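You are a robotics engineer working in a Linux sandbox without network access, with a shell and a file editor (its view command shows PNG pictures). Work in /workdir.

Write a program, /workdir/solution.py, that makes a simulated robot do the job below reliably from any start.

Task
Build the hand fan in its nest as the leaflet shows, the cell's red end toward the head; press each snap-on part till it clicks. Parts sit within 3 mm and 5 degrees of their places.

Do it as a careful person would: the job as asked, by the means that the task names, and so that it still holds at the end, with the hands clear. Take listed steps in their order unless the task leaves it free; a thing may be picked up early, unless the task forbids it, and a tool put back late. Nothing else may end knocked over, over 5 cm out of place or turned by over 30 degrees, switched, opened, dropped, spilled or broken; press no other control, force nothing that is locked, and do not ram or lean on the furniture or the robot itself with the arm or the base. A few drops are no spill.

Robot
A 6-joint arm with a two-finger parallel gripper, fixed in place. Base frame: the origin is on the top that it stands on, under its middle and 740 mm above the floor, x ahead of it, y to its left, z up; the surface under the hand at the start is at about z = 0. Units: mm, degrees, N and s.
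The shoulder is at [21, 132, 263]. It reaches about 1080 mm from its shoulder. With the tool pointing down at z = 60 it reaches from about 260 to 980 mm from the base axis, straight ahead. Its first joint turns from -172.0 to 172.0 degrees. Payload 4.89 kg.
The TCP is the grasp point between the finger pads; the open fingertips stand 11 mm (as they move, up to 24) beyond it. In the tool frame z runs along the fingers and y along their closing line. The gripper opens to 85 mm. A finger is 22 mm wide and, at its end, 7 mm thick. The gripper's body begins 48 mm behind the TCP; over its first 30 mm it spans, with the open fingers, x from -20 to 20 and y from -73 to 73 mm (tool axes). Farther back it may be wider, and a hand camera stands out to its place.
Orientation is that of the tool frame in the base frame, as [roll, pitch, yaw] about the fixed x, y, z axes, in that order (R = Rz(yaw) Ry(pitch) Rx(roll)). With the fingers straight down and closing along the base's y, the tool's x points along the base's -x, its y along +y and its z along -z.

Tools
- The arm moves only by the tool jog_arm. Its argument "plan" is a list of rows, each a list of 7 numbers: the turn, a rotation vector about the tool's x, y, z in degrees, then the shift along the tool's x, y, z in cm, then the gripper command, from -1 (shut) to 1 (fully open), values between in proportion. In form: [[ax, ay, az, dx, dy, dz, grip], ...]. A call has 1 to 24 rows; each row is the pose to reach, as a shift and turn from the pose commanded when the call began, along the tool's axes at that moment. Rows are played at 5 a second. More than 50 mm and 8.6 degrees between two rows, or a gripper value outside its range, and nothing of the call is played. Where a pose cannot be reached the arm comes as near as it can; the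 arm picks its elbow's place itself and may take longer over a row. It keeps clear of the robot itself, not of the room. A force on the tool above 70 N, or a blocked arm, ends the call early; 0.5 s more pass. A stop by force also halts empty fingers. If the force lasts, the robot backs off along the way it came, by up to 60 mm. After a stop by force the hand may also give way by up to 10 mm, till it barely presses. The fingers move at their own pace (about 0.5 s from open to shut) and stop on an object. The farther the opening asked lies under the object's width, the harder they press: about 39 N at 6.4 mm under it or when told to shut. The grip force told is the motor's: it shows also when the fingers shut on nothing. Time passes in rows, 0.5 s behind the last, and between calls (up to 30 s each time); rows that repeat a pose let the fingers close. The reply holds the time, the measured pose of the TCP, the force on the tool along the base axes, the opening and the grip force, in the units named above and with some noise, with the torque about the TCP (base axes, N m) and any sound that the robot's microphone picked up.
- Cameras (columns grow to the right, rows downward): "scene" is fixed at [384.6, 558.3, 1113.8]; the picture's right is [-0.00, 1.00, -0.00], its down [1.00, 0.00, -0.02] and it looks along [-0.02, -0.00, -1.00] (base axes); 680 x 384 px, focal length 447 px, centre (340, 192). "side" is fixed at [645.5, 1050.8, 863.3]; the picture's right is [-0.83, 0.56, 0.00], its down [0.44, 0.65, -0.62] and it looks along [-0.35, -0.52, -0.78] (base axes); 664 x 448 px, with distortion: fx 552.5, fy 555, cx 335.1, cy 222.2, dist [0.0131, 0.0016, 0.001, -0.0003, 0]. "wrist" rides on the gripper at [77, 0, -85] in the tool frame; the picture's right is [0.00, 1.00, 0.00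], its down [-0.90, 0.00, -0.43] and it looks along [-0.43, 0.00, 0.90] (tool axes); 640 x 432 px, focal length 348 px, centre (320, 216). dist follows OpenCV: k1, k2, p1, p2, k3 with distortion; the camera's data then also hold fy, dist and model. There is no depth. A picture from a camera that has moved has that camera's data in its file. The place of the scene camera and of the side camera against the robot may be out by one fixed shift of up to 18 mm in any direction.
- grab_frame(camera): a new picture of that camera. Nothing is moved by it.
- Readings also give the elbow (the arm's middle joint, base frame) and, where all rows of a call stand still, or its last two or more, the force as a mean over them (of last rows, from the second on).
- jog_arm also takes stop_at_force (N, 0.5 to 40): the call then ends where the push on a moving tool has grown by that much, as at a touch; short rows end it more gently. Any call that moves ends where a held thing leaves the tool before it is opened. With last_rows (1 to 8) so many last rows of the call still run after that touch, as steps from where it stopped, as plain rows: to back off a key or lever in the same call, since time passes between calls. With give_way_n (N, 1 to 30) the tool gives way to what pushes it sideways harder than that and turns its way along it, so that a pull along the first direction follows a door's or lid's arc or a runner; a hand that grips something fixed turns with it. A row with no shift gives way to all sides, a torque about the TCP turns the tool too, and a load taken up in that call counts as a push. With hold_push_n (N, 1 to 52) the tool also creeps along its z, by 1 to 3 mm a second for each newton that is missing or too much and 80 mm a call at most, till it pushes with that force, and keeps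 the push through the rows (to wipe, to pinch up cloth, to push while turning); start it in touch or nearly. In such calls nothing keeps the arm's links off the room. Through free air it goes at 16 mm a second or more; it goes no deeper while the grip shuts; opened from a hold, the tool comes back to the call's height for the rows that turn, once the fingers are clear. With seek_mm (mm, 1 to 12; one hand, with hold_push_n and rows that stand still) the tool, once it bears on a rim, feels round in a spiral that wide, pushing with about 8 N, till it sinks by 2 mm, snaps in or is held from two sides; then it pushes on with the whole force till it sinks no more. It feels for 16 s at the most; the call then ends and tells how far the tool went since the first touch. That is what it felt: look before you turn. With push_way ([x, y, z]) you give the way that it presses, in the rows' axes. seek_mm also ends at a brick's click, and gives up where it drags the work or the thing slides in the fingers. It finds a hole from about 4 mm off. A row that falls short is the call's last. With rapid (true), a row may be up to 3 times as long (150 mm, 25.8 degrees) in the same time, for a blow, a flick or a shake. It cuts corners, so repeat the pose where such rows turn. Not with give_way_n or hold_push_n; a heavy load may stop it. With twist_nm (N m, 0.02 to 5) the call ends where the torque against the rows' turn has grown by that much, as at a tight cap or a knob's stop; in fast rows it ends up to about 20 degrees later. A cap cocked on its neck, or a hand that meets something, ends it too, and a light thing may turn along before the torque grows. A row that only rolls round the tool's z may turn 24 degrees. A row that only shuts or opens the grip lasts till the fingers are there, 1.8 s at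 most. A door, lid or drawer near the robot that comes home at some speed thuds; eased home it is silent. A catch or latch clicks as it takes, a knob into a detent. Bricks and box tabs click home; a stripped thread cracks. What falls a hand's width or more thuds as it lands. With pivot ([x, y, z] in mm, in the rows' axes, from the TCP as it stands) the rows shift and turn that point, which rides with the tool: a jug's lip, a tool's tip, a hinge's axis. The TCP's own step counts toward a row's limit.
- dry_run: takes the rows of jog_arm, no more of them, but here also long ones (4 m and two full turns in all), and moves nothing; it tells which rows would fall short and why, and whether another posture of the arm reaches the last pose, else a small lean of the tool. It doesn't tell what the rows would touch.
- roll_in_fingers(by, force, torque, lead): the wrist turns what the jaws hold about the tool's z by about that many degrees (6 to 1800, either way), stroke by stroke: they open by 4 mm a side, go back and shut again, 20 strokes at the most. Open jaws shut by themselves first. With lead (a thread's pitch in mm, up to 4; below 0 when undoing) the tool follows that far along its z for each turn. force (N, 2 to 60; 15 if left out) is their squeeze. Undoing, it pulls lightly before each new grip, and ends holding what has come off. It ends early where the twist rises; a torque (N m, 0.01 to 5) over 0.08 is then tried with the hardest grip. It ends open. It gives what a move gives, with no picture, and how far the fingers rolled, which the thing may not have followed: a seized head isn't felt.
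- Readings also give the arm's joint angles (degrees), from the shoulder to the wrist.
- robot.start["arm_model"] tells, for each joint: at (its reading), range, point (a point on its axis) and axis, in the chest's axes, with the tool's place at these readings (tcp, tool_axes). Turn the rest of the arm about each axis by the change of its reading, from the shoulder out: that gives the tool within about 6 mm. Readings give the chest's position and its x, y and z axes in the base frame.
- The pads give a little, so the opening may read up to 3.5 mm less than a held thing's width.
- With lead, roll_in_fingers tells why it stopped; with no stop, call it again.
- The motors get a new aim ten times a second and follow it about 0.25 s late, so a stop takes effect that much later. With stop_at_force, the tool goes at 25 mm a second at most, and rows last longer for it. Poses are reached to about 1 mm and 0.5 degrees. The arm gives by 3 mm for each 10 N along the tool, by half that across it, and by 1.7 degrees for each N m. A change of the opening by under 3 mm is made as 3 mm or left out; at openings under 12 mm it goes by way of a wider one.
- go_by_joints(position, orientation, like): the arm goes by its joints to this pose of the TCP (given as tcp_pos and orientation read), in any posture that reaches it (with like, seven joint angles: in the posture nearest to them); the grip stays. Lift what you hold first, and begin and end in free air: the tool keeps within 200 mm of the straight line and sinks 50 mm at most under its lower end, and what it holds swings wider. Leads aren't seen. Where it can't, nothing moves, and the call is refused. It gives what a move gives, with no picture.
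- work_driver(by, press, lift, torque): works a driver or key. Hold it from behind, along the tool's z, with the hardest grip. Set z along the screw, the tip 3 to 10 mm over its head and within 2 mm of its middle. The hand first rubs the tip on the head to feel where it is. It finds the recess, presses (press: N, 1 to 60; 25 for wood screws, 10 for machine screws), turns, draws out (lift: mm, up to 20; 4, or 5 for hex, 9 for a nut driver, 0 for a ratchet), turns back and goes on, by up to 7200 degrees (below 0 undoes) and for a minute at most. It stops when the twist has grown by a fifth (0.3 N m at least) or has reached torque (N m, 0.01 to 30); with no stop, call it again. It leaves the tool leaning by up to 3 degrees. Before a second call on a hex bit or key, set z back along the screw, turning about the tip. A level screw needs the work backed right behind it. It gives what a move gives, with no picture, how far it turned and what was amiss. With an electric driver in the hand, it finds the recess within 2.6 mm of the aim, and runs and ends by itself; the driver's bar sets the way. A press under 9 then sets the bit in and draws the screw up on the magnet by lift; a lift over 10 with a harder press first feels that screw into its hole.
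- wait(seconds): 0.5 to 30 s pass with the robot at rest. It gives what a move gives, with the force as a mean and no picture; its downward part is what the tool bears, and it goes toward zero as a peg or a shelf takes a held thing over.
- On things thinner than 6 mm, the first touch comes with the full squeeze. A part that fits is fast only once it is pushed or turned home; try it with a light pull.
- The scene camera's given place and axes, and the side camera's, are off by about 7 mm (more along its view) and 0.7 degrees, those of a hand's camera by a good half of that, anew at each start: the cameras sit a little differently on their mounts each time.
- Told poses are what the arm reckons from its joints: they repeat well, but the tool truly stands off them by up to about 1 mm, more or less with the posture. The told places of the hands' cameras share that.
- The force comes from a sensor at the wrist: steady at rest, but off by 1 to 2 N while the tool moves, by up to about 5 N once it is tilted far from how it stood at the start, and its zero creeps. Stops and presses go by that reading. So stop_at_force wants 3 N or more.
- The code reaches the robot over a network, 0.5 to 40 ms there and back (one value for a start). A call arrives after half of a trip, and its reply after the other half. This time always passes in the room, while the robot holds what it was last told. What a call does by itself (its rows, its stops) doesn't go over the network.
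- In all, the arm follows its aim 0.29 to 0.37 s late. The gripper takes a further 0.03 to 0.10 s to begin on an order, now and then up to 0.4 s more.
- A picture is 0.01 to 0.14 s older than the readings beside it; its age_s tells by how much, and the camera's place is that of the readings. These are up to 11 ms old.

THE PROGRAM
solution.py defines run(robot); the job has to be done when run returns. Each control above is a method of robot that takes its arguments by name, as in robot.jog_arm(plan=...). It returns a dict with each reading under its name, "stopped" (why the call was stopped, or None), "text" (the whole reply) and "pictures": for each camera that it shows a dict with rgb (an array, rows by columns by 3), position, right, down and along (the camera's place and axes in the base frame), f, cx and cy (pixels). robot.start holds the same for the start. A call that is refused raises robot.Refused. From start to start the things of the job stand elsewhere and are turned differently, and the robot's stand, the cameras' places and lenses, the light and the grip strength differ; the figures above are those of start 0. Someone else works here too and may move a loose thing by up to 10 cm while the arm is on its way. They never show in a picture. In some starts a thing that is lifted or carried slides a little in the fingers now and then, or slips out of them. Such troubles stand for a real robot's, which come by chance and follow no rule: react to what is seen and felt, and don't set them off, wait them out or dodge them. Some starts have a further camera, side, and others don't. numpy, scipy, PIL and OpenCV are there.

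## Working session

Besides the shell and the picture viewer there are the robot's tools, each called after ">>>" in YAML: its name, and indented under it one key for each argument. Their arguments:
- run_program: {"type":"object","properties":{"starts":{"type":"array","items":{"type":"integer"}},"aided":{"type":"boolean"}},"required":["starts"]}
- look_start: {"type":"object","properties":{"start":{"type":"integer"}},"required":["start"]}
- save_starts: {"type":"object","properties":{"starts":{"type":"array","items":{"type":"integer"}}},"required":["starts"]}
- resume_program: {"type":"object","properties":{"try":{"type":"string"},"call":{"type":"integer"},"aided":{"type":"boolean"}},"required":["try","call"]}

Start 0 reads:
time: 0.0
tcp_pos: [492.4, 267.8, 345.1]
orientation: [-180.0, 0.0, 179.9]
wrist_force: [0.0, 0.0, 0.0]
ft_torque: [0.0, 0.0, 0.0]
finger_gap: 85.1
grip_force: 0.0
joint angles: [16.4, 1.7, 0.0, 103.2, 104.9, 90.0, 16.5]
elbow: [69.1, 10.1, 687.9]
chest position: [-1.2, -0.1, 262.8]
chest axes: [[1.0, 0.001, 0.0], [-0.001, 1.0, 0.0], [0.0, 0.0, 1.0]]
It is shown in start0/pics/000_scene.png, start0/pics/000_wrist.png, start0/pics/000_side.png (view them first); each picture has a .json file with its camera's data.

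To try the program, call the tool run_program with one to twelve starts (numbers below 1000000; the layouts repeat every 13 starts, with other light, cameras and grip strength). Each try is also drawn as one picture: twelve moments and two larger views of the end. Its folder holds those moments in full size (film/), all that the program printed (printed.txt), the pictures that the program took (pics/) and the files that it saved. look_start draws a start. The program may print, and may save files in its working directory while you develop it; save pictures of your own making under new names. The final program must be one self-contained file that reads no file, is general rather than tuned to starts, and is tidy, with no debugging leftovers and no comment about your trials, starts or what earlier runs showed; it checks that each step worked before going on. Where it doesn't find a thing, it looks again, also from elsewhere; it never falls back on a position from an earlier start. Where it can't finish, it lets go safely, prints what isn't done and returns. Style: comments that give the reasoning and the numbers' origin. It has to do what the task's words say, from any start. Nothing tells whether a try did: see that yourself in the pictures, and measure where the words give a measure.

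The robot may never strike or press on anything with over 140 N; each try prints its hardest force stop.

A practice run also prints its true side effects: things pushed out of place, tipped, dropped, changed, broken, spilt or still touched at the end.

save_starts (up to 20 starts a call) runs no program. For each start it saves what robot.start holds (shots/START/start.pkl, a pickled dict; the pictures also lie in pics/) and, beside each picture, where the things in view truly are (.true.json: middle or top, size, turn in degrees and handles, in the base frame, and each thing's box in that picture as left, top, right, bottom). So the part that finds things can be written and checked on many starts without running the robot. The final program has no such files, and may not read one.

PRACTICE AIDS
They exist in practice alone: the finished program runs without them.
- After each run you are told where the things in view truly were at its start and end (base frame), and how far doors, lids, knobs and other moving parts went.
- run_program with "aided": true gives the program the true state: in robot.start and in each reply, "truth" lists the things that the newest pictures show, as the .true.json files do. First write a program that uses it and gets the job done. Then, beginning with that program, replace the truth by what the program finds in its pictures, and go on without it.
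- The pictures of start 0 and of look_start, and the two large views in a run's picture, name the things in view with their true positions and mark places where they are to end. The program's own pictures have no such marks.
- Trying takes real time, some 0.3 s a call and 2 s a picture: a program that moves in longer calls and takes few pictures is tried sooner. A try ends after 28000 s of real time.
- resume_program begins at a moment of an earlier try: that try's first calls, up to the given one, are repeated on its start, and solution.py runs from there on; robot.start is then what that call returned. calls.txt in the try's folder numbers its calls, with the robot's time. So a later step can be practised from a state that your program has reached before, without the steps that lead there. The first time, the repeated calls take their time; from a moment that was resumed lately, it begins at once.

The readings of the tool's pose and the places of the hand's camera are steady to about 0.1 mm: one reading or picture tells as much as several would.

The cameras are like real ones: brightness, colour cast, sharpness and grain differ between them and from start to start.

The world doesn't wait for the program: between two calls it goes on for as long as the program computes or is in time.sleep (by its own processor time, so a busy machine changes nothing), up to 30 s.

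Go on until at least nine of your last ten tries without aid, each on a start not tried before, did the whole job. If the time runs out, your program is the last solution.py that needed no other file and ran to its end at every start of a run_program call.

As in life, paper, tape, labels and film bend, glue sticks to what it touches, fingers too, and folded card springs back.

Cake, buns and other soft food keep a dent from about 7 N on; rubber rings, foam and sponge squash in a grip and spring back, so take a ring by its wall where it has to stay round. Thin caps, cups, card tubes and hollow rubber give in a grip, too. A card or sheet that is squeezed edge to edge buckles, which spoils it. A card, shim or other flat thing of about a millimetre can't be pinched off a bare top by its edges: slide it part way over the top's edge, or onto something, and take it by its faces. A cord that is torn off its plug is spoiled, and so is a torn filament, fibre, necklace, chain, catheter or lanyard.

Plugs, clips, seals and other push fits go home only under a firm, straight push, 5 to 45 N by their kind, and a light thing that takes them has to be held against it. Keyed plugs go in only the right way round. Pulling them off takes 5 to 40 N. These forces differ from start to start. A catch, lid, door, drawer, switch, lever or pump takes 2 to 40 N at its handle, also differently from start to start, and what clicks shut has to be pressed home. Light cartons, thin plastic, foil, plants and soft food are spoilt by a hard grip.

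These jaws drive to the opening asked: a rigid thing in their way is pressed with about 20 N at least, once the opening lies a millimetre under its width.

```bash
cd /workdir && ls -laR . | head -50 && cat start0/pics/*.json
```

```text
.:
total 16
drwxr-xr-x  4 agent agent 4096 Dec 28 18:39 .
drwxr-xr-x 22 root  root  4096 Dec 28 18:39 ..
drwxr-xr-x  2 agent agent 4096 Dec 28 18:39 pics
drwxr-xr-x  3 agent agent 4096 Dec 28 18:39 start0

./pics:
total 8
drwxr-xr-x 2 agent agent 4096 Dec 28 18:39 .
drwxr-xr-x 4 agent agent 4096 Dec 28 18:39 ..

./start0:
total 12
drwxr-xr-x 3 agent agent 4096 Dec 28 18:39 .
drwxr-xr-x 4 agent agent 4096 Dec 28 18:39 ..
drwxr-xr-x 2 agent agent 4096 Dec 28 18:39 pics

./start0/pics:
total 1076
drwxr-xr-x 2 agent agent   4096 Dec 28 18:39 .
drwxr-xr-x 3 agent agent   4096 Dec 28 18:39 ..
-rw-r--r-- 1 agent agent    194 Jan  1  1970 000_scene.json
-rw-r--r-- 1 agent agent 400476 Jan  1  1970 000_scene.png
-rw-r--r-- 1 agent agent    270 Jan  1  1970 000_side.json
-rw-r--r-- 1 agent agent 400908 Jan  1  1970 000_side.png
-rw-r--r-- 1 agent agent    192 Jan  1  1970 000_wrist.json
-rw-r--r-- 1 agent agent 275568 Jan  1  1970 000_wrist.png
{"position": [384.6, 558.3, 1113.8], "right": [-0.001, 1.0, -0.0037], "down": [0.9997, 0.0009, -0.024], "along": [-0.024, -0.0037, -0.9997], "f": 446.9, "cx": 340.0, "cy": 192.0, "age_s": 0.047}{"position": [645.5, 1050.8, 863.3], "right": [-0.83, 0.5578, 0.0], "down": [0.4362, 0.6491, -0.6232], "along": [-0.3477, -0.5173, -0.782], "f": 552.5, "cx": 335.1, "cy": 222.2, "fy": 555.0, "dist": [0.0131, 0.0016, 0.001, -0.0003, 0], "model": "radial", "age_s": 0.027}{"position": [416.3, 267.9, 430.1], "right": [0.0024, 1.0, -0.0004], "down": [0.9029, -0.002, 0.4299], "along": [0.4299, -0.0013, -0.9029], "f": 347.6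, "cx": 320.0, "cy": 216.0, "age_s": 0.04}
```

View /workdir/start0/pics/000_scene.png

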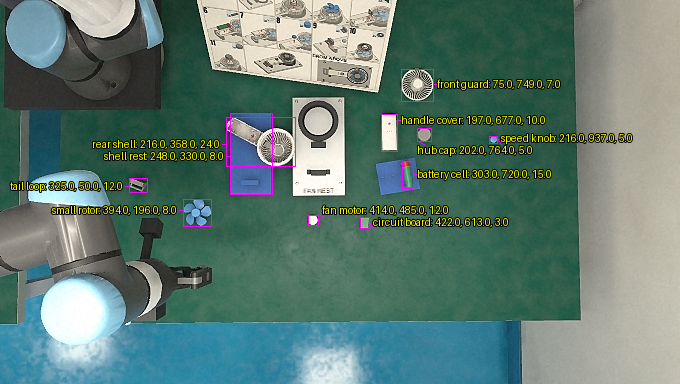

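View /workdir/start0/pics/000_wrist.png

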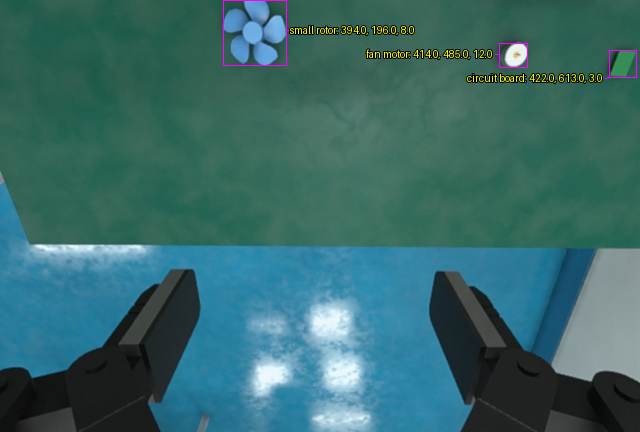

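View /workdir/start0/pics/000_side.png

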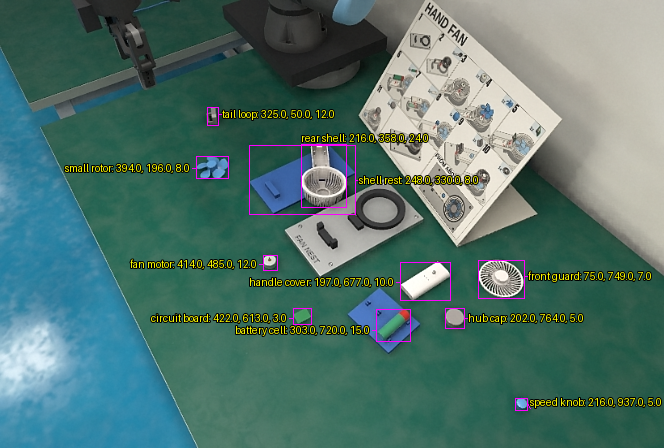

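>>> save_starts:
  starts: [0,1,2,3,4,5,6,7,8,9,10,11,12]

```text
shots/0: start.pkl, pics/000_scene.true.json, pics/000_wrist.true.json, pics/000_side.true.json
shots/1: start.pkl, pics/000_scene.true.json, pics/000_wrist.true.json, pics/000_side.true.json
shots/2: start.pkl, pics/000_scene.true.json, pics/000_wrist.true.json, pics/000_side.true.json
shots/3: start.pkl, pics/000_scene.true.json, pics/000_wrist.true.json, pics/000_side.true.json
shots/4: start.pkl, pics/000_scene.true.json, pics/000_wrist.true.json, pics/000_side.true.json
shots/5: start.pkl, pics/000_scene.true.json, pics/000_wrist.true.json, pics/000_side.true.json
shots/6: start.pkl, pics/000_scene.true.json, pics/000_wrist.true.json, pics/000_side.true.json
shots/7: start.pkl, pics/000_scene.true.json, pics/000_wrist.true.json, pics/000_side.true.json
shots/8: start.pkl, pics/000_scene.true.json, pics/000_wrist.true.json, pics/000_side.true.json
shots/9: start.pkl, pics/000_scene.true.json, pics/000_wrist.true.json, pics/000_side.true.json
shots/10: start.pkl, pics/000_scene.true.json, pics/000_wrist.true.json, pics/000_side.true.json
shots/11: start.pkl, pics/000_scene.true.json, pics/000_wrist.true.json, pics/000_side.true.json
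shots/12: start.pkl, pics/000_scene.true.json, pics/000_wrist.true.json, pics/000_side.true.json
```

```bash
cd /workdir && python3 -c "
import sys, numpy, scipy, cv2, PIL
print(sys.version, numpy.__version__, scipy.__version__, cv2.__version__, PIL.__version__)
"; nproc; free -g; pip list 2>/dev/null
```

```text
3.13.15 (main, Aug  5 2026, 12:25:43) [GCC 15.3.0] 2.3.5 1.16.1 4.12.0 12.3.0
2
               total        used        free      shared  buff/cache   available
Mem:               3           0           3           0           0           3
Swap:              0           0           0
```

```bash
cd /workdir && cat shots/0/pics/000_scene.true.json; echo; python3 -c "
import pickle
d=pickle.load(open('shots/0/start.pkl','rb'))
for k,v in d.items():
    if k=='pictures':
        for c,p in v.items(): print(c,{a:(b if a!='rgb' else b.shape) for a,b in p.items()})
    else: print(k,v)
"; ls shots/*/pics
```

```text
{"time_s": 0.0, "things": [{"name": "rear shell", "centre": [216.0, 358.0, 24.0], "size": [89.0, 184.0, 42.0], "yaw": -29.0, "tilt": 6, "foot_top_z": [-7.0, 55.0], "box": [226, 117, 295, 166]}, {"name": "circuit board", "centre": [422.0, 613.0, 3.0], "size": [26.0, 6.0, 20.0], "yaw": 177.0, "tilt": 95, "foot_top_z": [-1.0, 7.0], "box": [360, 217, 369, 228]}, {"name": "fan motor", "centre": [414.0, 485.0, 12.0], "size": [24.0, 24.0, 24.0], "yaw": 98.0, "tilt": 0, "foot_top_z": [0.0, 24.0], "box": [308, 215, 318, 225]}, {"name": "small rotor", "centre": [394.0, 196.0, 8.0], "size": [68.0, 66.0, 16.0], "yaw": 158.0, "tilt": 0, "foot_top_z": [0.0, 16.0], "box": [183, 199, 211, 226]}, {"name": "battery cell", "centre": [303.0, 720.0, 15.0], "size": [18.0, 65.0, 18.0], "yaw": 99.0, "tilt": 9, "foot_top_z": [5.0, 26.0], "box": [402, 161, 413, 188]}, {"name":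 "handle cover", "centre": [197.0, 677.0, 10.0], "size": [36.0, 88.0, 20.0], "yaw": 91.0, "tilt": 0, "foot_top_z": [0.0, 20.0], "box": [381, 114, 397, 151]}, {"name": "speed knob", "centre": [216.0, 937.0, 5.0], "size": [16.0, 16.0, 10.0], "yaw": 101.0, "tilt": 0, "foot_top_z": [0.0, 10.0], "box": [489, 136, 497, 143]}, {"name": "tail loop", "centre": [325.0, 50.0, 12.0], "size": [34.0, 23.0, 24.0], "yaw": 68.0, "tilt": 0, "foot_top_z": [0.0, 25.0], "box": [129, 178, 147, 192]}, {"name": "front guard", "centre": [75.0, 749.0, 7.0], "size": [80.0, 80.0, 13.0], "yaw": 120.0, "tilt": 0, "foot_top_z": [0.0, 13.0], "box": [401, 69, 433, 101]}, {"name": "hub cap", "centre": [202.0, 764.0, 5.0], "size": [32.0, 32.0, 11.0], "yaw": 63.0, "tilt": 0, "foot_top_z": [0.0, 11.0], "box": [417, 128, 431, 141]}, {"name": "shell rest", "centre": [248.0, 330.0, 8.0], "size": [104.0, 202.0, 16.0], "yaw": 90.0, "tilt": 0, "foot_top_z": [0.0, 17.0], "box": [230, 113, 272, 194]}]}
stopped None
text time: 0.0
tcp_pos: [492.4, 267.8, 345.1]
orientation: [-180.0, 0.0, 179.9]
wrist_force: [0.0, 0.0, 0.0]
ft_torque: [0.0, 0.0, 0.0]
finger_gap: 85.1
grip_force: 0.0
joint angles: [16.4, 1.7, 0.0, 103.2, 104.9, 90.0, 16.5]
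elbow: [69.1, 10.1, 687.9]
chest position: [-1.2, -0.1, 262.8]
chest axes: [[1.0, 0.001, 0.0], [-0.001, 1.0, 0.0], [0.0, 0.0, 1.0]]
time 0.0
tcp_pos [492.4, 267.8, 345.1]
orientation [-180.0, 0.0, 179.9]
wrist_force [0.0, 0.0, 0.0]
ft_torque [0.0, 0.0, 0.0]
finger_gap 85.1
grip_force 0.0
joint angles [16.4, 1.7, 0.0, 103.2, 104.9, 90.0, 16.5]
elbow [69.1, 10.1, 687.9]
chest position [-1.2, -0.1, 262.8]
chest axes [[1.0, 0.001, 0.0], [-0.001, 1.0, 0.0], [0.0, 0.0, 1.0]]
scene {'position': array([ 384.6,  558.3, 1113.8]), 'right': array([-0.001 ,  1.    , -0.0037]), 'down': array([ 9.997e-01,  9.000e-04, -2.400e-02]), 'along': array([-0.024 , -0.0037, -0.9997]), 'f': 446.9, 'cx': 340.0, 'cy': 192.0, 'age_s': 0.047, 'rgb': (384, 680, 3)}
wrist {'position': array([416.3, 267.9, 430.1]), 'right': array([ 2.4e-03,  1.0e+00, -4.0e-04]), 'down': array([ 0.9029, -0.002 ,  0.4299]), 'along': array([ 0.4299, -0.0013, -0.9029]), 'f': 347.6, 'cx': 320.0, 'cy': 216.0, 'age_s': 0.04, 'rgb': (432, 640, 3)}
side {'position': array([ 645.5, 1050.8,  863.3]), 'right': array([-0.83  ,  0.5578,  0.    ]), 'down': array([ 0.4362,  0.6491, -0.6232]), 'along': array([-0.3477, -0.5173, -0.782 ]), 'f': 552.5, 'cx': 335.1, 'cy': 222.2, 'fy': 555.0, 'dist': array([ 0.0131,  0.0016,  0.001 , -0.0003,  0.    ]), 'model': 'radial', 'age_s': 0.027, 'rgb': (448, 664, 3)}
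arm_model {'at': [16.41, 1.72, 0.0, 103.17, 104.9, 89.99, 16.53], 'range': [[-170.0, 170.0], [-95.0, 112.0], [0.0, 0.0], [2.0, 164.0], [-66.0, 273.0], [-170.0, 170.0], [-175.0, 175.0]], 'point': [[60.0, 0.0, 0.0], [21.0, 132.4, 0.0], [21.0, 132.4, 0.0], [70.2, 10.3, 424.8], [433.6, 117.4, 324.2], [397.8, 239.2, 324.2], [493.7, 267.5, 224.2]], 'axis': [[0.0, 0.0, 1.0], [-0.2826, 0.9592, 0.0], [0.0, 0.0, 0.0], [-0.2826, 0.9592, 0.0], [0.2826, -0.9592, 0.0], [-0.9592, -0.2826, -0.0002], [0.0002, 0.0002, -1.0]], 'slides': [False, False, False, False, False, False, False], 'tcp': [493.7, 267.5, 82.1], 'tool_axes': [[-1.0, 0.002, -0.0002], [0.002, 1.0, 0.0002], [0.0002, 0.0002, -1.0]]}
shots/0/pics:
000_scene.json
000_scene.png
000_scene.true.json
000_side.json
000_side.png
000_side.true.json
000_wrist.json
000_wrist.png
000_wrist.true.json

shots/1/pics:
000_scene.json
000_scene.png
000_scene.true.json
000_side.json
000_side.png
000_side.true.json
000_wrist.json
000_wrist.png
000_wrist.true.json

shots/10/pics:
000_scene.json
000_scene.png
000_scene.true.json
000_side.json
000_side.png
000_side.true.json
000_wrist.json
000_wrist.png
000_wrist.true.json

shots/11/pics:
000_scene.json
000_scene.png
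000_scene.true.json
000_side.json
000_side.png
000_side.true.json
000_wrist.json
000_wrist.png
000_wrist.true.json

shots/12/pics:
000_scene.json
000_scene.png
000_scene.true.json
000_side.json
000_side.png
000_side.true.json
000_wrist.json
000_wrist.png
000_wrist.true.json

shots/2/pics:
000_scene.json
000_scene.png
000_scene.true.json
000_side.json
000_side.png
000_side.true.json
000_wrist.json
000_wrist.png
000_wrist.true.json

shots/3/pics:
000_scene.json
000_scene.png
000_scene.true.json
000_side.json
000_side.png
000_side.true.json
000_wrist.json
000_wrist.png
000_wrist.true.json

shots/4/pics:
000_scene.json
000_scene.png
000_scene.true.json
000_side.json
000_side.png
000_side.true.json
000_wrist.json
000_wrist.png
000_wrist.true.json

shots/5/pics:
000_scene.json
000_scene.png
000_scene.true.json
000_side.json
000_side.png
000_side.true.json
000_wrist.json
000_wrist.png
000_wrist.true.json

shots/6/pics:
000_scene.json
000_scene.png
000_scene.true.json
000_side.json
000_side.png
000_side.true.json
000_wrist.json
000_wrist.png
000_wrist.true.json

shots/7/pics:
000_scene.json
000_scene.png
000_scene.true.json
000_side.json
000_side.png
000_side.true.json
000_wrist.json
000_wrist.png
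000_wrist.true.json

shots/8/pics:
000_scene.json
000_scene.png
000_scene.true.json
000_side.json
000_side.png
000_side.true.json
000_wrist.json
000_wrist.png
000_wrist.true.json

shots/9/pics:
000_scene.json
000_scene.png
000_scene.true.json
000_side.json
000_side.png
000_side.true.json
000_wrist.json
000_wrist.png
000_wrist.true.json
```

```bash
cd /workdir && mkdir -p dev && python3 -c "
import cv2,numpy as np
ims=[cv2.imread(f'shots/{i}/pics/000_scene.png') for i in range(13)]
print([i.shape for i in ims])
H=max(i.shape[0] for i in ims);W=max(i.shape[1] for i in ims)
def pad(i):
    o=np.zeros((H,W,3),np.uint8);o[:i.shape[0],:i.shape[1]]=i;return o
ims=[pad(i) for i in ims]
cv2.imwrite('dev/m1.png',np.vstack([np.hstack(ims[i:i+2]) for i in (1,3,5)]))
cv2.imwrite('dev/m2.png',np.vstack([np.hstack(ims[i:i+2]) for i in (7,9,11)]))
"
```

```text
[(384, 680, 3), (384, 680, 3), (384, 680, 3), (384, 680, 3), (384, 680, 3), (384, 680, 3), (384, 680, 3), (384, 680, 3), (384, 680, 3), (384, 680, 3), (384, 680, 3), (384, 680, 3), (384, 680, 3)]
```

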